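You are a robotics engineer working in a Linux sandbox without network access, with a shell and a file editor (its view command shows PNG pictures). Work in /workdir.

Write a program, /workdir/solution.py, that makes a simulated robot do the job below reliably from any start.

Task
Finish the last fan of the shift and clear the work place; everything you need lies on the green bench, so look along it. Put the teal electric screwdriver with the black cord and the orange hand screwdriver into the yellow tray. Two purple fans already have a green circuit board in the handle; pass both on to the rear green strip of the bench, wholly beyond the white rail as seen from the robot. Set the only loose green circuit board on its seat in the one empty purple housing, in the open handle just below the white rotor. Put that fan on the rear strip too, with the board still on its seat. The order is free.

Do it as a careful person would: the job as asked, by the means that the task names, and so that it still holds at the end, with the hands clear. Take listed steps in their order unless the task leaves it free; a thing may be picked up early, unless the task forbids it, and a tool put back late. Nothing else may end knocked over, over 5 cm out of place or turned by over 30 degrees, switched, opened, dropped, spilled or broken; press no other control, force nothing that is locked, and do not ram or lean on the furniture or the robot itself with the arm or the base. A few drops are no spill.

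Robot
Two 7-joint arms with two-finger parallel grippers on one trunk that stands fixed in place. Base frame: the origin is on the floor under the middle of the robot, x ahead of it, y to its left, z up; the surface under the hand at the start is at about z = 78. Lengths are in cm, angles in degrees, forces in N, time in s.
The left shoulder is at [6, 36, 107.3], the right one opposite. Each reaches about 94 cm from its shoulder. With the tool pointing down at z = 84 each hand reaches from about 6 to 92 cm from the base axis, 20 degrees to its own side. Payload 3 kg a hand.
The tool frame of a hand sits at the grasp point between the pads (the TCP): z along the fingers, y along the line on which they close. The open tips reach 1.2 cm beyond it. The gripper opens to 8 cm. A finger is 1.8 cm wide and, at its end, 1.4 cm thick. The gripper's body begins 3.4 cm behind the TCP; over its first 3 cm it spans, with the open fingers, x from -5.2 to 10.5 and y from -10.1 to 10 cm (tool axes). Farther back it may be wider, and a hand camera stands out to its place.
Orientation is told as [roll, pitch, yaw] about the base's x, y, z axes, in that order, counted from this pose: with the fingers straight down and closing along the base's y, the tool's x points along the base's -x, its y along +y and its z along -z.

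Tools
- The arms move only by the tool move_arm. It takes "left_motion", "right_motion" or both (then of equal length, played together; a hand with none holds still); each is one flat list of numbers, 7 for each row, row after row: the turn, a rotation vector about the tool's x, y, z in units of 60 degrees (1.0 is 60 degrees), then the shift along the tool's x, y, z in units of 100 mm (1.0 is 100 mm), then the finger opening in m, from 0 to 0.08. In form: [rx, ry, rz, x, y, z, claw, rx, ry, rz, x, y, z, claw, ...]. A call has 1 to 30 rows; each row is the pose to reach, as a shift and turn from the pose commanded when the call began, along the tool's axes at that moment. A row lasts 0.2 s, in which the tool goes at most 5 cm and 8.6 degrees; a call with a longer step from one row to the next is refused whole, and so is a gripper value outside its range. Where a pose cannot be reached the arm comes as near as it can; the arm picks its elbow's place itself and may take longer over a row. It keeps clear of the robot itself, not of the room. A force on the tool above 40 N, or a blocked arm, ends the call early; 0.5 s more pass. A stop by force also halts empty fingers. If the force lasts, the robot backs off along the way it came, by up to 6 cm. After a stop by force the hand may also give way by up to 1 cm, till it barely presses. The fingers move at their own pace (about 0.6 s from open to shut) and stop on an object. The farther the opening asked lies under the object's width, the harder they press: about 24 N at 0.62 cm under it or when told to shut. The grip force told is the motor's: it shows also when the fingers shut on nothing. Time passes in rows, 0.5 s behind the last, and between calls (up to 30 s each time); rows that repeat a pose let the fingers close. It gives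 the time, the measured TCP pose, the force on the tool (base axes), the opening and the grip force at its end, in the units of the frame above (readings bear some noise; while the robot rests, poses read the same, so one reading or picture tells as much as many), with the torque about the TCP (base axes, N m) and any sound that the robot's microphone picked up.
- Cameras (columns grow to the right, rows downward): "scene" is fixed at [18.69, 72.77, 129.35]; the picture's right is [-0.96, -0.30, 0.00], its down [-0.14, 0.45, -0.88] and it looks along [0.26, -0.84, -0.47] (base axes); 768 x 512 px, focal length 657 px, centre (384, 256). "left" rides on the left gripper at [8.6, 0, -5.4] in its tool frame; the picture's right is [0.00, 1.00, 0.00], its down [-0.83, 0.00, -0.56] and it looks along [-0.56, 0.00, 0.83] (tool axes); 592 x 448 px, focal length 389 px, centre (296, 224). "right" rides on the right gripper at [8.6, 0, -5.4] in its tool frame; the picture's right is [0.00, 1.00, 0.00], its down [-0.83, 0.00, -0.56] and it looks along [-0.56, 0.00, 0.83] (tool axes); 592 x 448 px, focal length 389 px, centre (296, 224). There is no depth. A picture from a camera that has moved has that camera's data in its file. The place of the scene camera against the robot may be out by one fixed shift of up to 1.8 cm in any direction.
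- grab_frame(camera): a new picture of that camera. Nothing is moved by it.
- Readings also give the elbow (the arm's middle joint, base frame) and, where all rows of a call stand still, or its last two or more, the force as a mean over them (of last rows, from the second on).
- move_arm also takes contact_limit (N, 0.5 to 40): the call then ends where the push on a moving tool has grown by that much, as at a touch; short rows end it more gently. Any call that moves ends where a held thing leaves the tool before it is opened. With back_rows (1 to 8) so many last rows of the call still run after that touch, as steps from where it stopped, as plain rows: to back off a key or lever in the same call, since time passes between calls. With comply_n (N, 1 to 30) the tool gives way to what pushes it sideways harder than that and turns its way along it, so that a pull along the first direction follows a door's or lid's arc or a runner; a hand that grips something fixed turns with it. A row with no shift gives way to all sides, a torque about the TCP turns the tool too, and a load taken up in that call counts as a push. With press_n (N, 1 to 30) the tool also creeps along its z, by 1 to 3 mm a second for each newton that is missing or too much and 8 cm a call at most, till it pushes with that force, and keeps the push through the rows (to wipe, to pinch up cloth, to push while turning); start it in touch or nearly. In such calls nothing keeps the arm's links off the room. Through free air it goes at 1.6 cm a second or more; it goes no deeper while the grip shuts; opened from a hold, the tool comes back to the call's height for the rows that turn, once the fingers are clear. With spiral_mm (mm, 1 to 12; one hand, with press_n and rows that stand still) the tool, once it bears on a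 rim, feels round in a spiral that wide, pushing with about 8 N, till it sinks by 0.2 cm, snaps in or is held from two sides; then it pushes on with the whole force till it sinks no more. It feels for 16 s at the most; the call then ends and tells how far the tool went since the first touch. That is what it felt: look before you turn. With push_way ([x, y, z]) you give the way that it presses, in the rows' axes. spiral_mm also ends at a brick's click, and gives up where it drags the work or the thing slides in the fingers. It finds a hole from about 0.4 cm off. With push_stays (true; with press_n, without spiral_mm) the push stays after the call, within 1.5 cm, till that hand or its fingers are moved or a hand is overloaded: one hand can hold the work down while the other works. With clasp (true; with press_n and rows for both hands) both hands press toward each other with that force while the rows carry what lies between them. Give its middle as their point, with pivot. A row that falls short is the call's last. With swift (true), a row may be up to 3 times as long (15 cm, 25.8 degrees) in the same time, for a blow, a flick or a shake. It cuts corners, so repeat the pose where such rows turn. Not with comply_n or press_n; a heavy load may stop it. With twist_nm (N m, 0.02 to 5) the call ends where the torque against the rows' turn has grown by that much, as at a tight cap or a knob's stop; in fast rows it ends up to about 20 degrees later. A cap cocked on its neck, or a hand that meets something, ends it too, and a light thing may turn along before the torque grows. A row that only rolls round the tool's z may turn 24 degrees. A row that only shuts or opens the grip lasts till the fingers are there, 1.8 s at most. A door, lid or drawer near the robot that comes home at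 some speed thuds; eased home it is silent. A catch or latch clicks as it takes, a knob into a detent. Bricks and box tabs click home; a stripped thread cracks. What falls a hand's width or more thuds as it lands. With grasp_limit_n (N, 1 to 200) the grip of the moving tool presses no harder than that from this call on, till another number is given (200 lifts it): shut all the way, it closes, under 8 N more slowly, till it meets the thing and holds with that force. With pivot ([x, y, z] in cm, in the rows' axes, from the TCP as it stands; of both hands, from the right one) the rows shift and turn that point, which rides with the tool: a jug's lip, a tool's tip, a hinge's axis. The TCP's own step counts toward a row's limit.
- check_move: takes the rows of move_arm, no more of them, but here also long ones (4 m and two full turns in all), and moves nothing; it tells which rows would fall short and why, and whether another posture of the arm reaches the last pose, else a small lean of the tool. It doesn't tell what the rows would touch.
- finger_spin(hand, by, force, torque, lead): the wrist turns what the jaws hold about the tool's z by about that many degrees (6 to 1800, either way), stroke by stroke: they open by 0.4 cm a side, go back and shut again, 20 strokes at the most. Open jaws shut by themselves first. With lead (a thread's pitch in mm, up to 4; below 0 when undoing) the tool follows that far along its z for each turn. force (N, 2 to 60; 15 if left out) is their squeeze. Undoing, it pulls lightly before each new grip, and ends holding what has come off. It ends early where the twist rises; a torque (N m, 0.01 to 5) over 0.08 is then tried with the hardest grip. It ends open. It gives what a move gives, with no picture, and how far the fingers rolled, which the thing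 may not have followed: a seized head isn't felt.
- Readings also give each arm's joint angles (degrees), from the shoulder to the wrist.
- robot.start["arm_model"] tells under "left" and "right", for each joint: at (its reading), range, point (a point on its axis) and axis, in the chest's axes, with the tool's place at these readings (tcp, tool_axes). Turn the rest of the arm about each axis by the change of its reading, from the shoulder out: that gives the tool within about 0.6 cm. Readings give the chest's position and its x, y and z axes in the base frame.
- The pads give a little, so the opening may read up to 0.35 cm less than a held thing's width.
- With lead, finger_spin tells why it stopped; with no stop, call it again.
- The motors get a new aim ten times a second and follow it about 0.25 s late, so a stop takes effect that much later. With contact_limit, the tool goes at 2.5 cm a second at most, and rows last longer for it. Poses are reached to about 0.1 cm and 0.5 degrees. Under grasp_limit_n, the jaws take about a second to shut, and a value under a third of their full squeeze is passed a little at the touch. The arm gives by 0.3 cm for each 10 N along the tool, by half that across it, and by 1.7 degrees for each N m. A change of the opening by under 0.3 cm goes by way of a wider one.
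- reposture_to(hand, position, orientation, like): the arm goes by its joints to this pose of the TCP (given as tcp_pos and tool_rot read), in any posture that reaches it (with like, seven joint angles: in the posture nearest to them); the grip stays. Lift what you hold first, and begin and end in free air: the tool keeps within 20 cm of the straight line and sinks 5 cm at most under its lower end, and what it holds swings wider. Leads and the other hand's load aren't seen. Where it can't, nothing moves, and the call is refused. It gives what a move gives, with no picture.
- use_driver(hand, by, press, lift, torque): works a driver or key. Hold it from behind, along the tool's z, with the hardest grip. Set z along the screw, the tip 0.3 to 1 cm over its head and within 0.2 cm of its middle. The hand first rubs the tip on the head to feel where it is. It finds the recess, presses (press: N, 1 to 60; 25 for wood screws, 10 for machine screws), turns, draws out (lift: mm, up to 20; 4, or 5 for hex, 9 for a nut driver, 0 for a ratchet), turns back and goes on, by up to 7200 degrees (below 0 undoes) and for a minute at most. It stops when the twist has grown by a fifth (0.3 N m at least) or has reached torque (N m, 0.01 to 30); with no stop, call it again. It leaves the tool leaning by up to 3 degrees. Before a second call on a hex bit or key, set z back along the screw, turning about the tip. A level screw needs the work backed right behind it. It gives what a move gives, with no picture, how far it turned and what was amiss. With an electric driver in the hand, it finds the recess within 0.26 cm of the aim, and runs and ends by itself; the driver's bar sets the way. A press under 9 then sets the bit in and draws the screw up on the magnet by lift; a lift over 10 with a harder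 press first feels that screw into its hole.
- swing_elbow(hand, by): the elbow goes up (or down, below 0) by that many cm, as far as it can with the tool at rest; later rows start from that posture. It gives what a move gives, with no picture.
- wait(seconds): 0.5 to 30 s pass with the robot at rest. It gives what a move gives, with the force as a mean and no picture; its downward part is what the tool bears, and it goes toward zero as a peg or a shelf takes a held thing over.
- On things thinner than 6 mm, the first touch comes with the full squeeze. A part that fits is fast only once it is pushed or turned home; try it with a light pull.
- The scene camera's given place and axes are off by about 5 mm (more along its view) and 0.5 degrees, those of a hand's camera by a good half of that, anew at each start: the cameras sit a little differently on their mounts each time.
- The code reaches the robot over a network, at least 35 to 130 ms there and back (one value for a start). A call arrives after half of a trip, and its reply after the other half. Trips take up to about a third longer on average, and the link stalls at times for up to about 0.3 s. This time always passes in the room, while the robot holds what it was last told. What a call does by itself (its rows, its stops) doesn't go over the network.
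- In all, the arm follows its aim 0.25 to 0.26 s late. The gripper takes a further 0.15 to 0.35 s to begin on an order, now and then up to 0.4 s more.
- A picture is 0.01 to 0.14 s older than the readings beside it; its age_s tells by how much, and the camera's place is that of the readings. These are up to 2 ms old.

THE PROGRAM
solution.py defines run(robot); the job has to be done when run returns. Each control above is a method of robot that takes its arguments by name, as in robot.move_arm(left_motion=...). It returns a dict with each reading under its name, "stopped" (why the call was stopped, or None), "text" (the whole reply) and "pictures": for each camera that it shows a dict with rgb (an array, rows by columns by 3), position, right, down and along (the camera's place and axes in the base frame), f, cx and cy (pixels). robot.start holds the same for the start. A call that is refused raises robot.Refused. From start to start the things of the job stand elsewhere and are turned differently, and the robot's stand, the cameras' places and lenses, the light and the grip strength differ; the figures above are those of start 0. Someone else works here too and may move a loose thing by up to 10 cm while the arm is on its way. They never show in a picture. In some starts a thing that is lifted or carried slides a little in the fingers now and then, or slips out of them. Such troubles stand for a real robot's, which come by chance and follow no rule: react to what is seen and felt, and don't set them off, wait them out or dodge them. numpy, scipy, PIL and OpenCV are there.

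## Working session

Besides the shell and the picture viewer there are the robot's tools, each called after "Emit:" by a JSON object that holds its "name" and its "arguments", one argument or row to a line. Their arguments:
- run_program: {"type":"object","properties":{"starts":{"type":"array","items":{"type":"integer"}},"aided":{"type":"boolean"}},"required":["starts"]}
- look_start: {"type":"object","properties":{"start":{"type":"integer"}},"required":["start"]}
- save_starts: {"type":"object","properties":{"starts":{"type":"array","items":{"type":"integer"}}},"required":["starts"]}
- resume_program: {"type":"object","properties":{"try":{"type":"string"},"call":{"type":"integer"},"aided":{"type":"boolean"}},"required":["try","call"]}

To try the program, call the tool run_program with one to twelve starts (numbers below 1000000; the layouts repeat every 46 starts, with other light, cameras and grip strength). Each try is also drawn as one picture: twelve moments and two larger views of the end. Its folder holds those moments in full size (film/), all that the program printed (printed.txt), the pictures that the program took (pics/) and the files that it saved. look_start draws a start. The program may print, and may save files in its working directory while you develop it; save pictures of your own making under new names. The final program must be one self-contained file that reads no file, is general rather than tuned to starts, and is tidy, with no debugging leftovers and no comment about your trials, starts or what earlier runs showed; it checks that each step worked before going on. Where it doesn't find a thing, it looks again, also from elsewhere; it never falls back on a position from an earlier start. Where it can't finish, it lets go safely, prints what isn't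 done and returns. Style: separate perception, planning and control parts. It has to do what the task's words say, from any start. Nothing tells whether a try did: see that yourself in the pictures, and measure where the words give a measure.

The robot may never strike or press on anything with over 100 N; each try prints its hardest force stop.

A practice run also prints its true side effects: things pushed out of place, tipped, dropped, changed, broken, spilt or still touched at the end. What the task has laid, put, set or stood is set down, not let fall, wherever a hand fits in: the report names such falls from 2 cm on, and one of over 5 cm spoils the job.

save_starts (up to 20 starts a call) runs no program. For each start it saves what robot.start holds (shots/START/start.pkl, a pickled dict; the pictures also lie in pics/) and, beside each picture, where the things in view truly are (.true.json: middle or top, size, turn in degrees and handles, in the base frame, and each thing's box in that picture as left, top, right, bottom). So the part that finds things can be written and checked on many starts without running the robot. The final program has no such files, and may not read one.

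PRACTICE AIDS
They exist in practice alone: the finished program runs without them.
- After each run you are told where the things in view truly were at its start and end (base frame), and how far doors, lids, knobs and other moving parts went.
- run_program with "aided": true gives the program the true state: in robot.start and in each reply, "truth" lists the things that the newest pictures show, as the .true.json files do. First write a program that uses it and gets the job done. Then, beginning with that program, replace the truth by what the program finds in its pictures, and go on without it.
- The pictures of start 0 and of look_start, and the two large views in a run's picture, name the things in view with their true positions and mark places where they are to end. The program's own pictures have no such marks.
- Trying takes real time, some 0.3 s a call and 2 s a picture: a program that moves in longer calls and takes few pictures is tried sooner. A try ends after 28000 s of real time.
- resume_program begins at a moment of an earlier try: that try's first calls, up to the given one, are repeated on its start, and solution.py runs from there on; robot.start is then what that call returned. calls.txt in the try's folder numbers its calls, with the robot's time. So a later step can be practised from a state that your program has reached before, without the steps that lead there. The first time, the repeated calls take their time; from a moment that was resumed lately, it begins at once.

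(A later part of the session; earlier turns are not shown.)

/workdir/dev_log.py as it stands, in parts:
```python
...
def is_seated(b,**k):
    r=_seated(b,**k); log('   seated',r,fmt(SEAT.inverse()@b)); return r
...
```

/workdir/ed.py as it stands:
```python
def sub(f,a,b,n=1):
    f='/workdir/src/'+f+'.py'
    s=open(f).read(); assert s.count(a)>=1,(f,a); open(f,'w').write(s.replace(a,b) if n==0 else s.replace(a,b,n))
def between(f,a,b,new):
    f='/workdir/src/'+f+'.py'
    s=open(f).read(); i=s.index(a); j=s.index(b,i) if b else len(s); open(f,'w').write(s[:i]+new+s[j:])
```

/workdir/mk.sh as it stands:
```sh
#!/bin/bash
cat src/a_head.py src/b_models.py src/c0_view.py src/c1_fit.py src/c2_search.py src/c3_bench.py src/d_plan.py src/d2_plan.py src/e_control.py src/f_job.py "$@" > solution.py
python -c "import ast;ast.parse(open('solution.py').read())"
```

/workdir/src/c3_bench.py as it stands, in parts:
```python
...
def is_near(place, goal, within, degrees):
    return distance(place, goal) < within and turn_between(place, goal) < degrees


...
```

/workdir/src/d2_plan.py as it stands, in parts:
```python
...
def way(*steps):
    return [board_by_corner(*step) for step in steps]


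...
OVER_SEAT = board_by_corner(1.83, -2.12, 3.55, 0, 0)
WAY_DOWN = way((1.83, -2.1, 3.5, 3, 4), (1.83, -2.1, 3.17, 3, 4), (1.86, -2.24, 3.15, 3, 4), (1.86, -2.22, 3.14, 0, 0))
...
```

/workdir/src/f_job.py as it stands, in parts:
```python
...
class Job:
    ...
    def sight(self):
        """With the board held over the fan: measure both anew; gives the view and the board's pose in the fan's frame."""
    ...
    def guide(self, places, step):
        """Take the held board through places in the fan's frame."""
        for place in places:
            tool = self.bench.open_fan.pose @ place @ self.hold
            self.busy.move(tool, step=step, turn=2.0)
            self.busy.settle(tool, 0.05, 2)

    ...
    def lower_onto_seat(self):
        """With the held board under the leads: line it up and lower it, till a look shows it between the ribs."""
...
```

```bash
cd /workdir && cat src/c3_bench.py src/d_plan.py
```

```text
def refine(model, views, place):
    """A match brought to its edges."""
    return max((snap_outline(model.edges, views, place.raised(level), model.grain, FLAT, (-3.0, 0.0, 3.0))
                for level in model.levels), key=lambda fit: fit.support)


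def mount_from_fingers(picture, tool):
    """A camera's correction, from where it sees its own open fingers, and the support for it."""
    view = View(picture, tool, WIDE_OPEN, np.zeros(6))
    view.clear = view.mask([])
    fit = fit_outline(finger_edges(WIDE_OPEN), [view], tool @ NEAR_FACE, np.zeros(6), (0.6, 0.4, 0.25, 0.12, 0.07, 0.05), True)
    return view.mount, fit.support


def mount_from_fan(views, fan):
    """Correct the camera that took these views, from all sides of a fan; gives the fan's fit."""
    points = np.vstack([edge.points for edge in FAN_SHELL])[::4]
    pixels = [view.project(snap_outline(FAN_SHELL, [view], fan, 0.8, LEVEL).pose.world(points)) for view in views]

    def misses(state):
        world = pose(*state[:2], fan.pos[2], state[2]).world(points)
        return np.r_[np.ravel([view.project(world, state[3:]) for view in views] - np.array(pixels)), 2.0 * state[3:] / MOUNT_LEEWAY]

    state = least_squares(misses, np.r_[fan.pos[:2], fan.yaw, views[0].mount]).x
    views[0].mount[:] = state[3:]
    return fit_outline(FAN_SHELL, views, pose(*state[:2], fan.pos[2], state[2]), FLAT, (0.12, 0.07, 0.05), True)


def find_rail(views):
    places = np.array([(x, 0, BENCH_Z, yaw, 0, 0) for x in np.arange(45.0, 90.0, RAIL.grain) for yaw in np.arange(-10.0, 10.1, 1.0)])
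    scores = agreement(RAIL, views, places)
    if scores.max() < RAIL.pass_mark:
        return None
    return fit_outline(RAIL.edges, views, pose(*places[scores.argmax()]), FLAT, (0.8, 0.4)).pose


def emptiness(view, fan):
    """How much more a fan's seat looks bare than covered by a board."""
    return (fit_outline(EMPTY_SEAT, [view], fan, FLAT, (0.1, 0.05)).support
            - snap_outline(BOARD.edges, [view], fan @ SEAT, 0.3).support)


def fit_tilted_board(views, place):
    """The board's full pose, from views of several sides."""
    starts = [replace(place, pitch=place.pitch + pitch, roll=place.roll + roll)
              for pitch, roll in ((0, 0), (-12, 0), (12, 0), (-8, 8), (-8, -8))]
    return max((fit_outline(BOARD.edges, views, start, FREE) for start in starts), key=lambda fit: fit.support)


def board_on_fan(view, fan):
    """Where the board lies on a fan, or None."""
    places = [fan.pose @ SEAT]
    for place in search(replace(BOARD, pass_mark=0.0), [view], lambda spots: gaps(spots, fan.discs).min(axis=1) < 0.0,
                        level=fan.pose.pos[2] + 2.9):
        places += [replace(place, pitch=pitch) for pitch in (0.0, 20.0)]
    fit = max((snap_outline(BOARD.edges, [view], place, 0.4, FREE) for place in places), key=lambda fit: fit.support)
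    return fit.pose if fit.support > 0.58 else None


def board_in_hand(view, grip):
    """The hand's true pose in the frame of the board that it holds, or None."""
    expected = view.tool @ grip.inverse()
    for pitch, radius in ((0.0, 0.2), (10.0, 0.5), (-10.0, 0.5), (22.0, 0.5), (-22.0, 0.5)):
        fit = snap_outline(HELD_BOARD, [view], expected @ pose(0, 0, 0, pitch=pitch), radius, FREE)
        if fit.support > 0.62:
            return fit.pose.inverse() @ view.tool
    return None


def fan_under_hand(view, fan):
    """A fan's pose as seen past the held board, or None."""
    fit = snap_outline(FAN_ASLANT, [view], fan, 0.8, LEVEL, (-5.0, -2.5, 0.0, 2.5, 5.0))
    return fit.pose if fit.support > 0.6 else None


def lead_is_past_socket(view, board):
    """Whether a red lead lies behind the leading edge of the held board's small socket."""
    return view.sample("red", view.project(board.world(BEHIND_SOCKET))).max() > 0.5


def is_near(place, goal, within, degrees):
    return distance(place, goal) < within and turn_between(place, goal) < degrees


def is_seated(board, gap=0.14):
    """Whether a board, given in its fan's frame, lies on the seat or at most a gap above it."""
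    off = board.pos - SEAT.pos
    return np.linalg.norm(off[:2]) < 0.25 and off[2] < gap and board.tilt < 3.5 and abs(board.yaw) < 6.0


@dataclass(eq=False)
class Thing:
    """Something on the bench; its pose is None until it has been seen."""
    model: Model
    pose: Pose = None

    @property
    def discs(self):
        return self.discs_at(self.pose)

    def discs_at(self, place):
        """The discs (x, y, radius, top) that would cover it there."""
        outline = np.array(self.model.outline)
        tops = place.world(outline[:, [0, 1, 3]])
        return np.c_[tops[:, :2], outline[:, 2], tops[:, 2]]

    @contextmanager
    def supposed_at(self, place):
        actual, self.pose = self.pose, place
        try:
            yield
        finally:
            self.pose = actual

    def still_in(self, view):
        fit = fit_outline(self.model.edges, [view], self.pose)
        return fit.support > 0.3 and distance(fit.pose, self.pose) < 0.6


class Bench:
    """What is known of the work place."""
    CELLS = np.stack(np.meshgrid(np.arange(10.0, 110.0), np.arange(-90.0, 90.0), BENCH_Z, indexing="ij"), axis=-1)[:, :, 0]

    def __init__(self):
        self.tray, self.screw_box, self.board = Thing(TRAY), Thing(SCREW_BOX), Thing(BOARD)
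        self.drivers, self.fans = [Thing(MANUAL), Thing(ELECTRIC)], [Thing(FAN) for _ in range(3)]
        self.large = [self.tray, *self.fans, *self.drivers, self.screw_box]
        self.rail = self.open_fan = None
        self.green = np.zeros(self.CELLS.shape[:2], bool)
        self.top, self.free_space = np.zeros(self.green.shape), np.zeros(self.green.shape)

    def is_on_fan(self, thing):
        return thing is self.board and thing.pose.pos[2] > BENCH_Z + 2.0

    def obstacles(self, *but):
        things = [thing for thing in (*self.large, self.board) if thing.pose is not None and thing not in but and not self.is_on_fan(thing)]
        return np.vstack([np.empty((0, 4)), *(thing.discs for thing in things)])

    def map_values(self, chart, points):
        return ndimage.map_coordinates(chart, (points[:, :2] - self.CELLS[0, 0, :2]).T, order=1)

    def room(self, points):
        """How far these points are from the bench's edge and from large things of no known kind."""
        return self.map_values(self.free_space, points)

    def read(self, views):
        """Take what is still unknown from views of the whole bench."""
        self.rail = self.rail or find_rail(views)
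        for view in views:
            self.green |= view.shows(self.CELLS) & (view.sample("bench", view.project(self.CELLS)) > 0.5)
        cells = cv2.findNonZero(cv2.medianBlur(self.green.astype(np.uint8), 5))
        if cells is not None:
            cv2.fillConvexPoly(self.top, cv2.convexHull(cells), 1.0)
        for thing in self.large:
            if thing.pose is None:
                thing.pose = next(iter(self.candidates(thing, views)), None)
        covered = gaps(self.CELLS, self.obstacles()).min(axis=-1, initial=np.inf) < 1.5
        self.free_space = ndimage.distance_transform_edt(ndimage.median_filter(self.green | covered, 9))
        if self.board.pose is None:
            self.board.pose = next(iter(self.candidates(self.board, views)), None)

    def candidates(self, thing, views):
        """The likeliest poses of a thing, apart from where others lie."""
        others = self.obstacles(thing, self.board)

        def allowed(spots):
            beside_others = gaps(spots, others).min(axis=1, initial=np.inf) > 0.0
            return beside_others & (self.room(spots) > 1.0 if thing is self.board else self.map_values(self.top, spots) > 0.9)

        return search(thing.model, views, allowed, 3)

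    def confirm(self, thing, view, guess):
        """Take a thing's pose from a close look, if it lies about where it was guessed to."""
        anchor = guess.world(thing.model.anchor.points)[0, :2]
        for place in search(thing.model, [view], lambda spots: np.linalg.norm(spots - anchor, axis=1) < 3.0):
            fit = refine(thing.model, [view], place)
            if fit.support > (0.55 if thing is self.board else 0.25):
                thing.pose = fit.pose
                return True
        return False

    def past_rail(self, discs):
        """How far each disc lies beyond the rail's far edge."""
        return self.rail.local(discs[:, :3])[:, 0] - discs[:, 2] - RAIL_HALF_WIDTH

    def short_of_rail(self, discs):
        """How far each disc lies before the rail's near edge."""
        return -self.rail.local(discs[:, :3])[:, 0] - discs[:, 2] - RAIL_HALF_WIDTH

    def touches_rail(self, discs):
        return bool((np.maximum(self.past_rail(discs), self.short_of_rail(discs)) < 0.0).any())

    def in_tray(self, discs):
        return bool((np.abs(self.tray.pose.local(discs[:, :3])[:, :2]) < TRAY_INSIDE).all())


# ----------------------------------------------------------------------------------------------
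# Planning
# ----------------------------------------------------------------------------------------------

class Kinematics:
    """One arm's reach, with its elbow up."""
    MARGINS = np.array([10.0, 10.0, 10.0, 6.0, 10.0, 10.0, 10.0])
    LEAST_ELBOW_BEND = 45.0
    WRIST = np.array([0.0, 0.0, 28.0])
    SHOULDER_RADIUS = 20.0

    def __init__(self, start, side):
        model = start["arm_model"][side]
        chest, axes = np.array(start["chest position"], float), np.array(start["chest axes"], float)
        self.side, self.sense = side, 1.0 if side == "right" else -1.0
        self.zero = np.array(model["at"], float)
        self.limits = np.array(model["range"], float)
        self.points = np.array(model["point"]) @ axes + chest
        self.axes = np.array(model["axis"]) @ axes
        self.tcp = np.array(model["tcp"]) @ axes + chest
        self.tool_axes = (np.array(model["tool_axes"]) @ axes).T
        self.shoulder, self.other_shoulder = self.points[0], self.points[0] * [1.0, -1.0, 1.0]

    def chain(self, joints):
        """A point on each joint's axis, the axes, and the tool's place and axes."""
        turns = Rotation.from_rotvec(self.axes * (joints - self.zero)[:, None], degrees=True).as_matrix()
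        rot, shift, points, axes = np.eye(3), np.zeros(3), [], []
        for point, axis, turn in zip(self.points, self.axes, turns):
            points.append(rot @ point + shift)
            axes.append(rot @ axis)
            shift = shift + rot @ (point - turn @ point)
            rot = rot @ turn
        return np.array(points), np.array(axes), rot @ self.tcp + shift, rot @ self.tool_axes

    def is_wound(self, joints, tool):
        """Whether the shoulder has turned over, or the elbow has sunk far under its planned place."""
        planned = self.inverse(tool)
        return planned is not None and (abs(joints[2]) > 65.0 or self.chain(planned)[0][3, 2] - self.chain(joints)[0][3, 2] > 7.0)

    def azimuth(self, pos):
        return np.degrees(np.arctan2(pos[1] - self.shoulder[1], pos[0] - self.shoulder[0]))

    def unwound(self, tool):
        """The same pose, with its yaw counted the way round that the last joint can go."""
        middle = self.azimuth(tool.pos) - self.sense * self.limits[6].mean()
        return replace(tool, yaw=middle + wrap(tool.yaw - middle))

    def inverse(self, tool):
        azimuth, axes = self.azimuth(tool.pos), tool.tool_axes
        last = self.sense * (azimuth - self.unwound(tool).yaw)
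        joints = np.array([self.sense * azimuth, 10.0, 0.0, 115.0, 0.0, 75.0, last])
        for _ in range(25):
            points, hinges, tcp, rot = self.chain(joints)
            error = np.r_[(tool.pos - tcp) / 30.0, Rotation.from_matrix(axes @ rot.T).as_rotvec()]
            if np.linalg.norm(error) < 2e-3:
                return joints
            jacobian = np.vstack([np.cross(hinges, tcp - points).T / 30.0, hinges.T])
            jacobian[:, 2] = 0.0
            step = jacobian.T @ np.linalg.solve(jacobian @ jacobian.T + 1e-3 * np.eye(6), error)
            joints = joints + np.degrees(step) * min(1.0, 0.4 / np.abs(step).max())
        return None

    def slack(self, *tools):
        """The least room, in degrees, that any joint has left at these poses; below 0 if out of reach."""
        least = np.inf
        for tool in tools:
            joints = self.inverse(tool)
            if joints is None or np.linalg.norm(tool.world(self.WRIST)[:2] - self.other_shoulder[:2]) < self.SHOULDER_RADIUS:
                return -90.0
            room = np.minimum(joints - self.limits[:, 0], self.limits[:, 1] - joints) - self.MARGINS
            least = min(least, room.min(), joints[3] - self.LEAST_ELBOW_BEND)
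            if least < 0:
                break
        return least

    def swing(self, start, goal, step, turn):
        """Poses from start to goal along which the joints turn evenly, and never sink below both ends."""
        first, last = self.inverse(start), self.inverse(goal)
        if first is None or last is None:
            return straight(start, goal, step, turn)
        floor, count = min(start.pos[2], goal.pos[2]), 1
        while True:
            places = [self.chain(first + (last - first) * k / count)[2:] for k in range(1, count)]
            poses = [Pose.of([*tcp[:2], max(tcp[2], floor)], axes @ TOOL_DOWN) for tcp, axes in places] + [goal]
            longest = max(max(distance(a, b) / step, turn_between(a, b) / turn) for a, b in zip([start] + poses, poses))
            longest = max(longest, abs(last[6] - first[6]) / count / 90.0)
            if longest <= 1.0:
                return poses
            count = int(count * longest) + 1


def straight(start, goal, step, turn):
    """Evenly spaced poses on the straight line from start to goal."""
    change = Rotation.from_matrix(start.rot.T @ goal.rot).as_rotvec()
    count = int(max(distance(start, goal) / step, turn_between(start, goal) / turn)) + 1
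    return [Pose.of(start.pos + (goal.pos - start.pos) * k / count, start.rot @ Rotation.from_rotvec(change * k / count).as_matrix())
            for k in range(1, count + 1)]


def viewpoint(target, span, yaw, slant=0.0):
    """The tool pose whose camera looks at a point, slant degrees off the vertical."""
    tool = pose(0, 0, 0, yaw, CAMERA_LEAN - slant)
    return tool.shifted(np.asarray(target) - tool.tool_axes @ (CAMERA_OFFSET + CAMERA_AXIS * span))
```

```bash
cd /workdir && cat src/d2_plan.py src/e_control.py
```

```text
def lift_needed(underside, tool, obstacles, beside, above):
    """How far the tool must rise till each point is that far beside or above every obstacle."""
    points = tool.world(underside[:, :3])
    over = gaps(points, obstacles) - underside[:, 3:] < beside
    return float(np.max((obstacles[:, 3] + above - points[:, 2:])[over], initial=0.0))


def board_by_corner(x, y, z, pitch, roll):
    """The board's pose in the fan's frame, told by its lower corner beside the USB socket."""
    return pose(x, y, z, 0.0, pitch, roll) @ pose(-1.61, 1.42, 0.1)


def way(*steps):
    return [board_by_corner(*step) for step in steps]


# Two leads arch over the seat. The board dives between them, slides under one, and sidesteps the other.
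WAY_IN = way((0.2, -2.0, 5.5, 30, 8), (0.2, -2.0, 3.8, 30, 8))
UNDER_LEAD = way((0.2, -2.0, 3.35, 30, 8), (0.7, -2.0, 3.2, 25, 8), (1.45, -2.0, 3.2, 20, 8))
PAST_LEAD = way((1.5, -2.05, 3.65, 15, 0), (2.15, -2.6, 3.74, 12, 0), (2.15, -2.6, 3.74, -3, 0), (1.88, -2.1, 3.7, -3, 0))
# From over the seat, its corner dips between the ribs and feels for one of them; then it is laid flat.
OVER_SEAT = board_by_corner(1.83, -2.12, 3.55, 0, 0)
WAY_DOWN = way((1.83, -2.1, 3.5, 3, 4), (1.83, -2.1, 3.17, 3, 4), (1.86, -2.24, 3.15, 3, 4), (1.86, -2.22, 3.14, 0, 0))


@dataclass(frozen=True)
class Transfer:
    side: str
    grip: Grip
    goal: Pose


class Planner:
    """Chooses hands, grips, places and paths."""
    RAIL_MARGIN = 3.0

    def __init__(self, reaches, bench):
        self.reaches, self.bench = reaches, bench
        self.failures = {}
        self.missed = {side: [] for side in reaches}

    def note_failure(self, thing, side, grip):
        self.failures[thing, side, grip] = self.failures.get((thing, side, grip), 0) + 1

    def can_stand(self, side, tool, gap, obstacles, slack=0.0):
        return (lift_needed(hand_underside(gap), tool, obstacles, 0.3, 0.3) == 0.0
                and all(distance(tool, missed) > 4.0 or turn_between(tool, missed) > 25.0 for missed in self.missed[side])
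                and self.reaches[side].slack(tool, tool.at_height(max(tool.pos[2], TRAVEL_Z))) > slack)

    def viewpoint(self, sides, target, span, yaw, slant):
        """The hand and pose that come nearest to the view asked for."""
        obstacles = self.bench.obstacles()
        for more_slant, slack in ((0.0, 8.0), (0.0, 0.0), (15.0, 0.0), (30.0, 0.0)):
            for side in sides:
                for turn in (0, 20, -20, 40, -40, 60, -60, 90, -90, 120, -120, 150, -150, 180):
                    tool = viewpoint(target, span, yaw + turn, slant + more_slant)
                    if self.can_stand(side, tool.raised(-1.0), WIDE_OPEN, obstacles, slack):
                        return side, tool
        return None, None

    def holds(self, thing, grips, slack=0.0):
        """The hands and grips that can take a thing from where it lies, be that on the open fan."""
        obstacles = self.bench.obstacles(thing, self.bench.open_fan if self.bench.is_on_fan(thing) else None)
        return [(side, grip) for side in self.reaches for grip in grips
                if self.can_stand(side, thing.pose @ grip.pose, grip.opening, obstacles, slack)]

    def carry_path(self, side, thing, grip, start, end):
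        """Tool poses from above start to above end, each no higher than it has to be; None if out of reach."""
        reach = self.reaches[side]
        start, end = reach.unwound(start), reach.unwound(end)
        count = int(max(distance(start, end) / 1.9, abs(end.yaw - start.yaw) / 4.0)) + 2
        low = min(start.pos[2], end.pos[2])
        path = [pose(*values).at_height(low) for values in np.linspace(start.values, end.values, count)]
        load = np.c_[grip.pose.local(thing.model.underside[:, :3]), thing.model.underside[:, 3]]
        underside = np.vstack([hand_underside(grip.width), load])
        whole_bench = [0.0, 0.0, np.inf, BENCH_Z + thing.model.carry_height - 0.6]
        obstacles = np.vstack([self.bench.obstacles(thing), whole_bench])
        lifts = ndimage.maximum_filter1d([lift_needed(underside, tool, obstacles, 0.6, 0.6) for tool in path], 5)
        path = [tool.raised(lift) for tool, lift in zip(path, lifts)]
        return path if reach.slack(*path[::4]) > -3.0 else None

    def transfer(self, thing, goals, serves=lambda: True, slack=0.0):
        """The shortest, lowest way to bring a thing to a goal at which serves() holds; None if there is none."""
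        def effort(goal):
            return 0.1 * distance(start, goal) + 0.02 * abs(wrap(goal.yaw - start.yaw))

        def is_useful(goal):
            with thing.supposed_at(goal):
                return serves()

        start, grips, obstacles = thing.pose, thing.model.grips, self.bench.obstacles(thing)
        holds = self.holds(thing, grips, slack) or self.holds(thing, [grip.snug for grip in grips], slack)
        best, least = None, np.inf
        for goal in sorted(goals, key=effort) if holds else ():
            if effort(goal) + 2.0 * thing.model.carry_height > least:
                break
            fitting = [(side, grip) for side, grip in holds if self.can_stand(side, goal @ grip.pose, grip.opening, obstacles, slack)]
            for side, grip in fitting if fitting and is_useful(goal) else ():
                path = self.carry_path(side, thing, grip, start @ grip.pose, goal @ grip.pose)
                if path:
                    lift = np.array([tool.pos[2] for tool in path]) - (goal @ grip.pose).pos[2]
                    cost = (effort(goal) + lift.max() + lift.mean() + 0.02 * abs(path[-1].yaw - path[0].yaw)
                            + 5.0 * self.failures.get((thing, side, grip), 0))
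                    if cost < least:
                        best, least = Transfer(side, grip, goal), cost
        return best

    def vacant(self, thing, spots, margin):
        """Those spots at which the thing keeps a margin from all others."""
        obstacles = self.bench.obstacles(thing)
        return [spot for spot, discs in zip(spots, map(thing.discs_at, spots))
                if (gaps(discs, obstacles) - discs[:, 2:3]).min(initial=np.inf) > margin]

    def bare(self, thing, spots, margin):
        """Those spots at which the thing lies on bare bench, with a margin from all others."""
        return self.vacant(thing, [spot for spot, discs in zip(spots, map(thing.discs_at, spots))
                                   if (self.bench.room(discs) - discs[:, 2]).min() > 0.6 * margin], margin)

    def tray_spots(self, driver):
        """A screwdriver's places in the tray or, should the other one be in the way, places near them."""
        spots = [self.bench.tray.pose @ pose(0, 0, 0, turn) @ spot for turn in (0.0, 180.0) for spot in TRAY_LAYOUT[driver.model]]
        nearby = [spot @ pose(x, y, 0.0, turn) for spot in spots for x in (-0.7, 0.0, 0.7) for y in range(-3, 4) for turn in range(-12, 13, 4)]
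        return self.vacant(driver, spots, 0.8) or self.vacant(driver, nearby, 0.3)

    def rear_spots(self, fan):
        spots = [self.bench.rail @ pose(0.0, y, 0.0, yaw) for y in np.arange(-50.0, 50.0, 2.0) for yaw in np.arange(0.0, 360.0, 30.0)]
        spots = [spot.shifted(self.bench.rail.rot[:, 0] * (self.RAIL_MARGIN - self.bench.past_rail(fan.discs_at(spot)).min()))
                 for spot in spots]
        return self.bare(fan, spots, 2.5)

    def work_spots(self, thing):
        """Bare places on the robot's side of the rail."""
        steps = np.arange(-45.0, 45.1, 3.0)
        points = np.array([(x, y) for x in steps for y in steps]) + thing.pose.pos[:2]
        spots = [pose(x, y, BENCH_Z, thing.pose.yaw + turn) @ thing.model.rest
                 for x, y in points[self.bench.room(points) > 1.0] for turn in (0, 30, -30, 75, -75, 180)]
        return self.bare(thing, [spot for spot in spots if self.bench.short_of_rail(thing.discs_at(spot)).min() > 2.0], 1.5)

    def delivery(self, thing, goals):
        """A transfer to one of the goals or, if no hand can make one, to a place from which one can."""
        return goals and (self.transfer(thing, goals)
                          or self.transfer(thing, self.work_spots(thing), lambda: self.transfer(thing, goals, slack=3.0)))

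    def seating_sides(self, slack=0.0):
        """The hands that can take the board and seat it in the open fan, as both lie."""
        board, fan, grip = self.bench.board, self.bench.open_fan, SOCKET_GRIPS[0]
        if self.bench.touches_rail(fan.discs[:1]):
            return []
        obstacles = self.bench.obstacles(board, fan)
        tools = [fan.pose @ step @ grip.pose for step in (WAY_IN[0], UNDER_LEAD[0], PAST_LEAD[1], WAY_DOWN[1], WAY_DOWN[3])]
        return [side for side, _ in self.holds(board, [grip], slack)
                if all(self.can_stand(side, tool, grip.opening, obstacles, slack) for tool in tools)
                and self.carry_path(side, board, grip, board.pose @ grip.pose, tools[0])]

    def seating_aid(self):
        """The thing to move, and its transfer, so that one hand can then seat the board, or the board be moved."""
        board, fan = self.bench.board, self.bench.open_fan
        with fan.supposed_at(None):
            board_lies_well = self.holds(board, SOCKET_GRIPS[:1], 3.0)
        if board_lies_well:
            return fan, self.transfer(fan, self.work_spots(fan), lambda: self.seating_sides(3.0))
        if self.holds(board, BOARD.grips):
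            return board, self.transfer(board, self.work_spots(board), lambda: self.holds(board, SOCKET_GRIPS[:1], 5.0))
        return fan, self.transfer(fan, self.work_spots(fan), lambda: self.holds(board, BOARD.grips, 3.0))



# ----------------------------------------------------------------------------------------------
# Control
# ----------------------------------------------------------------------------------------------

class Trouble(Exception):
    """A step did not go as planned."""


class Slipped(Trouble):
    """The held thing left the fingers."""


class Touched(Trouble):
    """The hand met something."""


class FellShort(Trouble):
    """The arm's posture kept it from a pose."""


class Arm:
    """Moves one hand, and keeps track of where it was told to be (aim) and where it is (tool)."""
    ROWS_A_CALL = 20
    TOUCH = 5.0
    FREE_Z = BENCH_Z + 24.0

    def __init__(self, robot, side):
        self.robot, self.side = robot, side
        self.kinematics = Kinematics(robot.start, side)
        self.mount, self.mount_support = np.zeros(6), 0.0
        self.opening, self.held_width = WIDE_OPEN, 0.0
        self.read(robot.start)
        self.aim = self.tool

    def read(self, reply):
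        roll, pitch, yaw = reply[f"{self.side}_tool_rot"]
        self.tool = pose(*reply[f"{self.side}_tcp_pos"], yaw, pitch, roll)
        self.width = reply[f"{self.side}_gripper_width"]
        self.force = float(np.linalg.norm(reply[f"{self.side}_wrist_force"]))
        self.joints = np.array(reply[f"{self.side}_joint angles"], float)
        return reply

    def order(self, control, **arguments):
        try:
            return self.read(control(**arguments))["stopped"] or ""
        except self.robot.Refused as refusal:
            raise Trouble(f"a move was refused: {refusal}") from refusal

    def picture(self):
        """A new view; until the camera is well calibrated, its sight of the open fingers serves for that too."""
        picture = self.robot.grab_frame(camera=self.side)["pictures"][self.side]
        if self.mount_support < 0.92 and self.width > WIDE_OPEN - 0.05:
            mount, support = mount_from_fingers(picture, self.tool)
            if support > self.mount_support:
                self.mount[:], self.mount_support = mount, support
        return View(picture, self.tool, self.width, self.mount)

    def play(self, poses, **limits):
        """Run through poses that lie one row apart."""
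        for first in range(0, len(poses), self.ROWS_A_CALL):
            part, axes, rows = poses[first:first + self.ROWS_A_CALL], self.aim.tool_axes, []
            for tool in part:
                turn = Rotation.from_matrix(axes.T @ tool.tool_axes).as_rotvec(degrees=True)
                rows += [*(turn / 60.0), *((tool.pos - self.aim.pos) @ axes / 10.0), self.opening / 100.0]
            stopped = self.order(self.robot.move_arm, **{f"{self.side}_motion": [float(v) for v in rows]}, **limits)
            arrived = not stopped and distance(self.tool, part[-1]) < 1.0 and turn_between(self.tool, part[-1]) < 5.0
            self.aim = part[-1] if arrived else self.tool
            if "left the tool" in stopped or self.width < 0.5 * self.held_width - 0.05:
                self.held_width = 0.0
                raise Slipped("the held thing left the fingers")
            if stopped:
                raise Touched(stopped)
            if not arrived:
                raise FellShort(f"the {self.side} arm fell short")

    def move(self, *goals, step=4.0, turn=7.5, **limits):
        """Go through the goals in straight lines."""
        poses = [self.aim]
        for goal in goals:
            poses += straight(poses[-1], goal, step, turn)
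        self.play(poses[1:], **limits)

    def swing(self, goal, step=4.0, turn=7.5):
        """Rise over all things, swing over to above the goal, and sink to it."""
        start, end = (tool.at_height(max(tool.pos[2], TRAVEL_Z)) for tool in (self.aim, goal))
        self.play(straight(self.aim, start, step, turn) + self.kinematics.swing(start, end, step, turn)
                  + straight(end, goal, step, turn))

    def travel(self, goal):
        """Bring the empty hand to a pose, with the arm in about the posture that the plans count on."""
        with suppress(FellShort):
            self.swing(goal)
            if not self.kinematics.is_wound(self.joints, goal):
                return
        with suppress(Trouble):
            self.unwind(goal.at_height(max(goal.pos[2], self.FREE_Z)))
        self.swing(goal)

    def unwind(self, goal):
        """Rise into free air and go to a pose by the joints, in the posture that the plans count on."""
        joints = self.kinematics.inverse(goal)
        if joints is not None:
            with suppress(FellShort):
                self.move(self.aim.at_height(max(self.aim.pos[2], self.FREE_Z)))
            self.order(self.robot.reposture_to, hand=self.side, position=goal.pos.tolist(),
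                       orientation=[float(goal.roll), float(goal.pitch), float(goal.yaw)], like=joints.tolist())
            self.aim = self.tool

    def settle(self, goal, within=0.06, tries=3):
        """Take out what is left between the measured pose and the goal."""
        for _ in range(tries):
            if distance(self.tool, goal) < within and turn_between(self.tool, goal) < 10.0 * within:
                return
            if self.force > self.TOUCH:
                raise Touched("the hand bears on something")
            turned = goal.rot @ self.tool.rot.T @ self.aim.rot
            self.play([Pose.of(self.aim.pos + goal.pos - self.tool.pos, turned)] * 2)

    def fingers(self, opening, force=200):
        """Open or shut the fingers and wait till they stand."""
        self.opening = opening
        for _ in range(4):
            before = self.width
            self.play([self.aim] * 4, grasp_limit_n=force)
            if min(abs(self.width - opening), abs(self.width - before)) < 0.1:
                return

    def take(self, tool, grip):
        """Sink from above onto a grip and shut the fingers."""
        self.move(tool.raised(0.45), contact_limit=self.TOUCH)
        self.settle(tool.raised(0.45))
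        self.move(tool, step=0.15)
        self.settle(tool)
        self.fingers(0.0, grip.force)
        if abs(self.width - grip.width) > 0.2 * grip.width:
            raise Trouble(f"the fingers met {self.width:.1f} cm instead of {grip.width:.1f} cm")
        self.held_width = self.width

    def carry(self, path):
        self.move(path[0], step=1.0)
        self.move(*path[1:], step=2.0, turn=4.5)

    def set_down(self, tool, leeway):
        """Sink till the held thing rests, let go and rise clear of it; it may rest leeway cm higher than planned."""
        with suppress(Touched):
            self.move(tool, contact_limit=self.TOUCH)
        if self.tool.pos[2] - tool.pos[2] > leeway:
            raise Touched("the held thing met something on its way down")
        self.release()

    def release(self, by=RELEASE):
        self.held_width = 0.0
        self.fingers(min(WIDE_OPEN, self.width + by))
        self.move(self.aim.raised(3.0), step=0.5)
```

```bash
cd /workdir && cat src/f_job.py
```

```text
# ----------------------------------------------------------------------------------------------
# The job
# ----------------------------------------------------------------------------------------------

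class Unseen(Trouble):
    """A picture does not show what it should."""


class Impasse(Trouble):
    """A chore cannot go on as things lie."""


class Job:
    """Each chore looks first, does the next thing that is missing, and is done only when a look shows it."""
    ROUNDS, TRIES = 4, 7
    HOVER = 5.0
    # Tool poses of the left hand from which the bench is surveyed; the right hand mirrors them.
    TOURS = (((40, 44, 116, 0, 20), (40, 13, 116, 0, 20), (62, 25, 112, 0, 0)),
             ((50, 52, 112, 15, 30), (34, 28, 110, 0, 25), (50, 4, 110, -15, 30), (70, 12, 110, -15, 10)))
    PARKED = (42, 58, 112, 0, 0)

    def __init__(self, robot):
        self.arms = {side: Arm(robot, side) for side in ("right", "left")}
        self.bench = Bench()
        self.planner = Planner({side: arm.kinematics for side, arm in self.arms.items()}, self.bench)
        self.busy = self.arms["left"]
        self.load = self.hold = None
        self.finely_calibrated = set()
        self.done = {}

    @staticmethod
    def mirrored(side, station):
        sense = 1 if side == "left" else -1
        return pose(*np.multiply(station, (1, sense, 1, sense, 1)))

    def park(self):
        self.busy.opening = WIDE_OPEN
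        self.busy.travel(self.mirrored(self.busy.side, self.PARKED))

    def use(self, side):
        """One hand works at a time, with the other out of its way."""
        if side != self.busy.side:
            self.park()
            self.busy = self.arms[side]
        return self.busy

    def tour(self, stations):
        views = []
        for side in sorted(self.arms, key=lambda side: side != self.busy.side):
            arm = self.use(side)
            arm.opening = WIDE_OPEN
            for station in stations:
                arm.travel(self.mirrored(side, station))
                views.append(arm.picture())
        return views

    def look(self, target, span, yaw, slant=0.0, side=None):
        sides = [side] if side else sorted(self.arms, key=lambda side: side != self.busy.side)
        for _ in range(3):
            side, tool = self.planner.viewpoint(sides, target, span, yaw, slant)
            if side is None:
                break
            arm = self.use(side)
            arm.opening = WIDE_OPEN
            try:
                arm.travel(tool)
                return arm.picture()
            except FellShort:
                self.planner.missed[side].append(tool)
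        raise Impasse("no camera gets a view of it")

    def guesses(self, thing):
        """Where a thing may lie: where it last was, then what a wider look shows, then what whole tours show."""
        if thing.pose is not None:
            last = thing.pose
            yield last
            yield from self.bench.candidates(thing, [self.look(last.pos, 36.0, self.busy.aim.yaw)])
        for stations in self.TOURS:
            yield from self.bench.candidates(thing, self.tour(stations))

    def find(self, thing, side=None):
        """Look closely at a thing, to know its pose; gives that view."""
        for guess in self.guesses(thing):
            discs = thing.discs_at(guess)
            middle = np.r_[(discs[:, :2].min(axis=0) + discs[:, :2].max(axis=0)) / 2, guess.pos[2] + 0.6 * np.ptp([*discs[:, 3], guess.pos[2]])]
            yaw = guess.yaw + (90.0 if thing.model in (MANUAL, ELECTRIC) else 0.0)
            yaw += 180.0 * (thing.model is BOARD or abs(wrap(yaw - self.busy.aim.yaw)) > 90.0)
            view = self.look(middle, thing.model.span, yaw, side=side)
            if self.bench.confirm(thing, view, guess):
                return view
        thing.pose = None
        raise Impasse(f"the {thing.model.name} is nowhere to be seen")

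    def survey(self):
        bench, views = self.bench, []
        for stations in self.TOURS:
            views += self.tour(stations)
            bench.read(views)
            if bench.rail and all(thing.pose for thing in (*bench.large, bench.board)):
                break
        if bench.rail is None:
            raise Impasse("the white rail is nowhere to be seen")
        scores = [emptiness(self.find(fan), fan.pose) for fan in bench.fans]
        bench.open_fan = bench.fans[int(np.argmax(scores))]
        with suppress(Impasse):
            self.find(bench.board)
        return True

    def pick(self, thing, side, grip):
        arm, tool = self.use(side), thing.pose @ grip.pose
        arm.opening = grip.opening
        try:
            arm.travel(tool.raised(self.HOVER))
            if not thing.still_in(arm.picture()):
                raise Trouble(f"the {thing.model.name} is no longer where it was")
            arm.take(tool, grip)
        except Trouble:
            self.planner.note_failure(thing, side, grip)
            raise
        self.load = (thing, grip, tool)
        return arm

    def carry(self, end):
        thing, grip, _ = self.load
        path = self.planner.carry_path(self.busy.side, thing, grip, self.busy.aim, end)
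        if path is None:
            raise Trouble(f"the {thing.model.name} cannot be carried there")
        self.busy.carry([self.busy.aim.at_height(max(path[0].pos[2], self.busy.aim.pos[2])), *path[1:]])

    def put_down(self, tool, leeway=np.inf):
        thing, grip, _ = self.load
        self.busy.set_down(tool, leeway)
        thing.pose, self.load = tool @ grip.pose.inverse(), None

    def bring(self, thing, transfer):
        if not transfer:
            raise Impasse(f"no hand has a way to move the {thing.model.name}")
        self.pick(thing, transfer.side, transfer.grip)
        self.carry(transfer.goal @ transfer.grip.pose)
        self.put_down(transfer.goal @ transfer.grip.pose, leeway=1.2)

    def give_back(self):
        """Put the load back where it came from or, failing that, down where it is."""
        origin = self.load[2]
        try:
            self.carry(origin)
        except Slipped:
            raise
        except Trouble:
            origin = self.busy.aim.at_height(origin.pos[2])
        self.put_down(origin)

    def recover(self, trouble):
        """Leave the hand empty, clear and in a good posture."""
        arm = self.busy
        if self.load and not isinstance(trouble, Slipped):
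            with suppress(Trouble):
                self.give_back()
        if self.load:
            thing, grip, _ = self.load
            place, self.load = arm.tool @ grip.pose.inverse(), None
            thing.pose = pose(*place.pos[:2], BENCH_Z, place.yaw) @ thing.model.rest
        with suppress(Trouble):
            arm.release()
        if isinstance(trouble, FellShort):
            with suppress(Trouble):
                arm.unwind(self.mirrored(arm.side, self.PARKED))

    def stow(self, driver):
        self.find(self.bench.tray)
        self.find(driver)
        if self.bench.in_tray(driver.discs):
            return True
        self.bring(driver, self.planner.delivery(driver, self.planner.tray_spots(driver)))
        return False

    def pass_on(self, fan):
        self.find(fan)
        if self.bench.past_rail(fan.discs).min() > 1.3:
            return True
        self.bring(fan, self.planner.delivery(fan, self.planner.rear_spots(fan)))
        return False

    def pass_on_last_fan(self):
        if not self.done["board onto its seat"]:
            raise Impasse("its board is not seated")
        return self.pass_on(self.bench.open_fan)

    def calibrate_finely(self, side):
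        """Views of the open fan from all sides correct a camera well enough for seating the board."""
        fan, arm = self.bench.open_fan, self.arms[side]
        if side in self.finely_calibrated:
            return
        views = [self.look(fan.pose.world([0.0, -0.5, 3.0]), 16.0, fan.pose.yaw + turn, slant, side)
                 for turn, slant in ((180, 0), (90, 25), (0, 0), (-90, 25))]
        before = arm.mount.copy()
        fit = mount_from_fan(views, fan.pose)
        if fit.support < 0.7:
            arm.mount[:] = before
            raise Trouble("the views of the fan do not agree")
        fan.pose, arm.mount_support = fit.pose, 1.0
        self.finely_calibrated.add(side)

    def board_views(self, side):
        board = self.bench.board.pose
        return [self.look(board.pos, 14.0, board.yaw + turn, 35.0, side) for turn in (130.0, 230.0)]

    def measure_loose_board(self, side):
        board = self.bench.board
        fit = fit_tilted_board([self.find(board, side), *self.board_views(side)], board.pose)
        if fit.support < 0.6:
            raise Trouble("the views of the board do not agree")
        board.pose = fit.pose

    def measure_board_on_fan(self, top_view):
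        """The poses of the open fan and of the board on it, from the same views."""
        board, fan = self.bench.board, self.bench.open_fan
        views = [top_view, *(self.look(board.pose.pos, 15.0, fan.pose.yaw + turn, 25.0) for turn in (90.0, 180.0))]
        fan.pose = fit_outline(FAN_SHELL, views, fan.pose, LEVEL).pose
        board.pose = fit_tilted_board(views, board.pose).pose

    def sight(self):
        """With the board held over the fan: measure both anew; gives the view and the board's pose in the fan's frame."""
        fan, view = self.bench.open_fan, self.busy.picture()
        hold, place = board_in_hand(view, self.hold), fan_under_hand(view, fan.pose)
        if hold is None or place is None:
            raise Unseen("the held board or the fan under it is not where it should be")
        self.hold, fan.pose = hold, place.at_height(max(place.pos[2], BENCH_Z - 0.05))
        return view, place.inverse() @ view.tool @ hold.inverse()

    def guide(self, places, step):
        """Take the held board through places in the fan's frame."""
        for place in places:
            tool = self.bench.open_fan.pose @ place @ self.hold
            self.busy.move(tool, step=step, turn=2.0)
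            self.busy.settle(tool, 0.05, 2)

    def thread_in(self):
        """Bring the held board from above the fan to under its leads."""
        for place in WAY_IN:
            self.guide([place], 0.4)
            self.sight()
        self.load = None
        for lift in (0.0, -0.06, 0.06):
            self.guide([place.raised(lift) for place in UNDER_LEAD], 0.25)
            view, board = self.sight()
            if lead_is_past_socket(view, self.bench.open_fan.pose @ board):
                break
        self.guide(PAST_LEAD, 0.25)
        self.sight()

    def lower_onto_seat(self):
        """With the held board under the leads: line it up and lower it, till a look shows it between the ribs."""
        for _ in range(3):
            for _ in range(3):
                self.guide([OVER_SEAT], 0.1)
                if is_near(self.sight()[1], OVER_SEAT, 0.1, 1.5):
                    break
            self.guide(WAY_DOWN, 0.1)
            with suppress(Unseen):
                if is_seated(self.sight()[1], gap=0.2):
                    return

    def seat_board(self, side, regrip):
        board, fan, grip = self.bench.board, self.bench.open_fan, SOCKET_GRIPS[0]
        arm, self.hold = self.pick(board, side, grip), grip.pose
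        arm.move(arm.aim.raised(0.3 if regrip else 1.0), step=0.3)
        arm.fingers(0.0, 2.0 * grip.force)
        if regrip:
            self.load = None
            self.sight()
        else:
            self.carry(fan.pose @ replace(WAY_IN[0], pitch=0.0, roll=0.0) @ self.hold)
            self.thread_in()
        self.lower_onto_seat()
        arm.release(0.4)

    def fit_board(self):
        board, fan = self.bench.board, self.bench.open_fan
        view = self.find(fan)
        on_fan = board_on_fan(view, fan)
        if on_fan:
            board.pose = on_fan
            self.measure_board_on_fan(view)
            if is_seated(fan.pose.inverse() @ board.pose):
                return True
        else:
            self.find(board)
        sides = self.planner.seating_sides()
        if not sides:
            self.bring(*self.planner.seating_aid())
            return False
        side = min(sides, key=lambda side: (self.planner.failures.get((board, side, SOCKET_GRIPS[0]), 0) // 2,
                                            side not in self.finely_calibrated, side != self.busy.side))
        if on_fan and (side != self.busy.side or side not in self.finely_calibrated):
            self.calibrate_finely(side)
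            self.use(side)
            return False
        self.calibrate_finely(side)
        if not on_fan:
            self.measure_loose_board(side)
        self.seat_board(side, on_fan and distance(board.pose, fan.pose @ SEAT) < 0.8)
        return False

    def pursue(self, name, chore):
        """Repeat a chore till a look shows it done; tells whether it was done already."""
        self.done[name] = False
        for attempt in range(self.TRIES):
            try:
                if chore():
                    self.done[name] = True
                    return attempt == 0
            except Impasse as impasse:
                print(f"{name}: {impasse}")
                break
            except Trouble as trouble:
                print(f"{name}: {trouble}")
                self.recover(trouble)
        return False

    def chores(self):
        bench = self.bench
        finished = [fan for fan in bench.fans if fan is not bench.open_fan]
        finished.sort(key=lambda fan: -fan.pose.pos[1])
        return {
            "first finished fan onto the rear strip": lambda: self.pass_on(finished[0]),
            "second finished fan onto the rear strip": lambda: self.pass_on(finished[1]),
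            "board onto its seat": self.fit_board,
            "last fan onto the rear strip": self.pass_on_last_fan,
            "hand screwdriver into the tray": lambda: self.stow(bench.drivers[0]),
            "electric screwdriver into the tray": lambda: self.stow(bench.drivers[1]),
        }

    def work(self):
        """Go round the chores till one whole round finds them all done."""
        self.pursue("survey of the bench, and with it the whole job", self.survey)
        chores = self.chores() if self.bench.open_fan else {}
        for _ in range(self.ROUNDS):
            if all([self.pursue(name, chore) for name, chore in chores.items()]):
                break
        try:
            self.park()
        except Trouble as trouble:
            self.recover(trouble)


def run(robot):
    job = Job(robot)
    job.work()
    left_over = [name for name, done in job.done.items() if not done]
    print("Not done: " + "; ".join(left_over) if left_over else "All done.")
```

```bash
cd /workdir && cat dev_log.py dev_seat.py dev_way.py sg.py lg.sh sh.py; ls runs | tail; ls runs/$(ls runs | tail -1)
```

```text
import pickle as _pk, time as _time, traceback as _tb
_LOG=open('log.txt','w'); _T0=_time.time(); _N=[0]; _TR={}
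def log(*a): print('%4.0f'%(_time.time()-_T0),*a,file=_LOG,flush=True)
def fmt(p):
    if isinstance(p,Pose): return '(%.2f %.2f %.2f|%.1f %.1f %.1f)'%(*p.pos,p.yaw,p.pitch,p.roll)
    if isinstance(p,Fit): return 'fit%.2f'%p.support+fmt(p.pose)
    if isinstance(p,Thing): return p.model.name+(fmt(p.pose) if p.pose else '?')
    if isinstance(p,Grip): return 'g'+fmt(p.pose)
    if isinstance(p,Transfer): return f'{p.side} {fmt(p.grip)} -> {fmt(p.goal)}'
    if isinstance(p,View): return 'v%s'%getattr(p,'n','')
    if isinstance(p,(list,tuple)): return '['+' '.join(fmt(q) for q in p[:3])+(f' ..{len(p)}]' if len(p)>3 else ']')
    if isinstance(p,float): return '%.2f'%p
    if isinstance(p,(Arm,Job,Bench,Planner)): return getattr(p,'side','')
    if callable(p): return ''
    return str(p)
def _trace(owner,name,before=False):
    f=getattr(owner,name) if owner else globals()[name]
    def g(*a,**k):
        t=' '.join(fmt(x) for x in a)
        if before: log('>',name,t)
        try: r=f(*a,**k)
        except Exception as e:
            log(' !',name,type(e).__name__,str(e)[:150]); raise
        if not before: log('  ',name,t,'=>',fmt(r))
        return r
    setattr(owner,name,g) if owner else globals().__setitem__(name,g)
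_pic=Arm.picture
def _picture(arm):
    grab=arm.robot.grab_frame; got=[]
    class R:
        def grab_frame(s,**k): got.append(grab(**k)); return got[0]
    rob=arm.robot; arm.robot=R()
    try: v=_pic(arm)
    finally: arm.robot=rob
    p=got[0]['pictures'][arm.side]; _N[0]+=1; v.n=_N[0]
    d={k:np.array(p[k]) for k in ['position','right','down','along','f','cx','cy']}
    d.update(jpg=cv2.imencode('.png',np.asarray(p['rgb']))[1],truth=got[0].get('truth'),side=arm.side,width=arm.width,tool=[*arm.tool.pos,arm.tool.yaw,arm.tool.pitch,arm.tool.roll],mount=arm.mount.copy())
    _pk.dump(d,open('v%d.pkl'%_N[0],'wb'))
    return v
Arm.picture=_picture
_rel=Arm.release
def _release(arm,*a):
    log('   release at',fmt(arm.tool),'w',arm.width); _rel(arm,*a)
Arm.release=_release
_car=Arm.carry
def _carry(arm,path):
    log('   carry n',len(path),'z %.1f..%.1f'%(min(p.pos[2] for p in path),max(p.pos[2] for p in path)),'w',arm.width); _car(arm,path)
Arm.carry=_carry
_si=Thing.still_in
def _still(th,v):
    f=fit_outline(th.model.edges,[v],th.pose); log('   still',fmt(v),'%.2f'%f.support,fmt(th.pose.inverse()@f.pose)); return _si(th,v)
Thing.still_in=_still
_cf=Bench.confirm
def _confirm(b,th,v,g):
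    r=_cf(b,th,v,g); log('   confirm',fmt(v),r,fmt(th),'moved %.1f'%distance(g,th.pose or g),'%.2f'%fit_outline(th.model.edges,[v],th.pose or g).support); return r
Bench.confirm=_confirm
_uw=Arm.unwind
def _unwind(arm,g):
    log('   unwind',arm.side,fmt(g),arm.joints.round().astype(int).tolist())
    try: _uw(arm,g)
    except Trouble as e: log('   unwind failed',str(e)[:200]); raise
Arm.unwind=_unwind
_rec=Job.recover
def _recover(job,t):
    log('   TROUBLE',type(t).__name__,str(t)[:140],fmt(job.busy.tool),job.busy.joints.round().astype(int).tolist()); _rec(job,t)
Job.recover=_recover
_seated=is_seated
def is_seated(b,**k):
    r=_seated(b,**k); log('   seated',r,fmt(SEAT.inverse()@b)); return r
_sg=Job.sight
def _sight(job):
    f0=job.bench.open_fan.pose
    r=_sg(job); log('   sight v%d'%_N[0],'corner',fmt(r[1]@pose(1.61,-1.42,-0.1)),'hold',fmt(job.hold),'fan',fmt(f0.inverse()@job.bench.open_fan.pose)); return r
Job.sight=_sight
for _n in ('pursue','bring','seat_board'): _trace(Job,_n,True)
for _n in ('emptiness','lead_is_past_socket','board_on_fan','fit_tilted_board','mount_from_fan'): _trace(None,_n)
_run=run
def run(robot):
    try: _run(robot)
    except Exception: log(_tb.format_exc()); raise
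    log('end')
_ch=Job.chores
Job.chores=lambda job:{k:v for k,v in _ch(job).items() if k.startswith('board')}
Job.ROUNDS=1; Job.TRIES=4
def setup(robot,side,mount,fan):
    job=Job(robot); arm=job.busy=job.arms[side]; arm.mount[:]=mount; arm.mount_support=1.0; arm.opening=0.0; arm.held_width=arm.width
    job.bench.open_fan=job.bench.fans[0]; job.bench.open_fan.pose=fan; job.hold=SOCKET_GRIPS[0].pose
    return job
def steps(job,way,step=0.25):
    for s in way:
        job.guide([board_by_corner(*s)],step); log('at',s)
        try: job.sight()
        except Trouble as e: log('no sight v%d'%_N[0])
_rd=Arm.read
def _read(a,r):
    a.F=np.array(r[a.side+'_wrist_force']); a.M=np.array(r[a.side+'_ft_torque']); return _rd(a,r)
Arm.read=_read
def fsteps(job,way,step=0.1):
    arm=job.busy; fan=job.bench.open_fan.pose
    for s in way:
        t=fan@board_by_corner(*s)@job.hold
        arm.move(t,step=step,turn=2.0); arm.play([arm.aim]*4)
        c=fan.inverse()@arm.tool@job.hold.inverse()@pose(1.61,-1.42,-0.1)
        v=arm.picture(); f=snap_outline(FAN_ASLANT,[v],fan,0.5,FREE); h=board_in_hand(v,job.hold)
        log('at',s,fmt(c),'F',(arm.F@fan.rot).round(1),'M',(100*arm.M@fan.rot).round(0),'fan%.2f'%f.support,fmt(fan.inverse()@f.pose),fmt(h))
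import sys,re
r=sys.argv[1]
for s in sys.argv[2:]:
    print('==',s)
    for l in open(f'runs/{r}_start{s}/log.txt'):
        m=re.search(r'sight (v\d+) corner \((.*?)\) hold \((.*?)\|(.*?)\) fan \((.*?)\|(\S+)',l)
        if m: print(m[1],m[2],'H',m[3].split()[0],m[3].split()[2],*m[4].split()[1:],'F',m[5],m[6])
        elif 'lead_is' in l: print('  lead',l.split()[-1])
        elif re.search('seated|TROUBLE|> seat_board|unwind',l): print('  ',l[5:].strip()[:130])
#!/bin/bash
# lg.sh run pattern starts...
r=$1; p=$2; shift; shift
for s in "$@"; do echo "== $s"; grep -E "$p" runs/${r}_start$s/log.txt | cut -c1-${W:-170}; done
from dv import *
import sys
# sh.py cols scale crop(x0,x1,y0,y1|-) files...
cols=int(sys.argv[1]); sc=float(sys.argv[2]); c=[0,592,0,448] if sys.argv[3]=='-' else list(map(int,sys.argv[3].split(',')))
ims=[]
for f in sys.argv[4:]:
    im=ld(f)['rgb'] if f.endswith('pkl') else cv2.imread(f)[:,:,::-1]
    im=np.ascontiguousarray(im[c[2]:c[3],c[0]:c[1]]); cv2.putText(im,f.split('_start')[-1][:-4],(3,14),0,.5,(255,255,0),1); ims.append(im)
sheet('v/a.png',ims,cols,sc)
027_start4
027_start9
028_start4
029_start1
029_start4
029_start5
029_start6
029_start7
029_start8
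030_start5
calls.txt
film
film.png
log.txt
pics
printed.txt
solution.py
v1.pkl
v10.pkl
v11.pkl
v12.pkl
v2.pkl
v3.pkl
v4.pkl
v5.pkl
v6.pkl
v7.pkl
v8.pkl
v9.pkl
```

```bash
cd /workdir && python - <<'E'
from ed import *
sub('d2_plan',"UNDER_LEAD = way((0.2, -2.0, 3.35, 30, 8), (0.7, -2.0, 3.2, 25, 8), (1.45, -2.0, 3.2, 20, 8))",
"UNDER_LEAD = way((0.2, -2.0, 3.3, 30, 8), (0.75, -2.0, 3.13, 25, 8), (1.5, -2.05, 3.12, 20, 8))")
sub('d2_plan',"WAY_DOWN = way((1.83, -2.1, 3.5, 3, 4), (1.83, -2.1, 3.17, 3, 4), (1.86, -2.24, 3.15, 3, 4), (1.86, -2.22, 3.14, 0, 0))",
"WAY_DOWN = way((1.83, -2.08, 3.5, 5, 8), (1.83, -2.08, 3.17, 5, 8), (1.86, -2.33, 3.16, 5, 8), (1.86, -2.36, 3.15, 0, 0))")
between('f_job',"    def lower_onto_seat","    def seat_board",'''    def lower_onto_seat(self):
        """With the held board under the leads: line it up and lower it, till a look shows it between the ribs."""
        for _ in range(4):
            with suppress(Touched, Unseen):
                for _ in range(3):
                    self.guide([OVER_SEAT], 0.1)
                    if is_near(self.sight()[1], OVER_SEAT, 0.1, 1.5):
                        break
                self.guide(WAY_DOWN, 0.1)
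                if is_seated(self.sight()[1], gap=0.2):
                    return

''')
E
./mk.sh dev_log.py dev_seat.py
```

```text
(no output)
```

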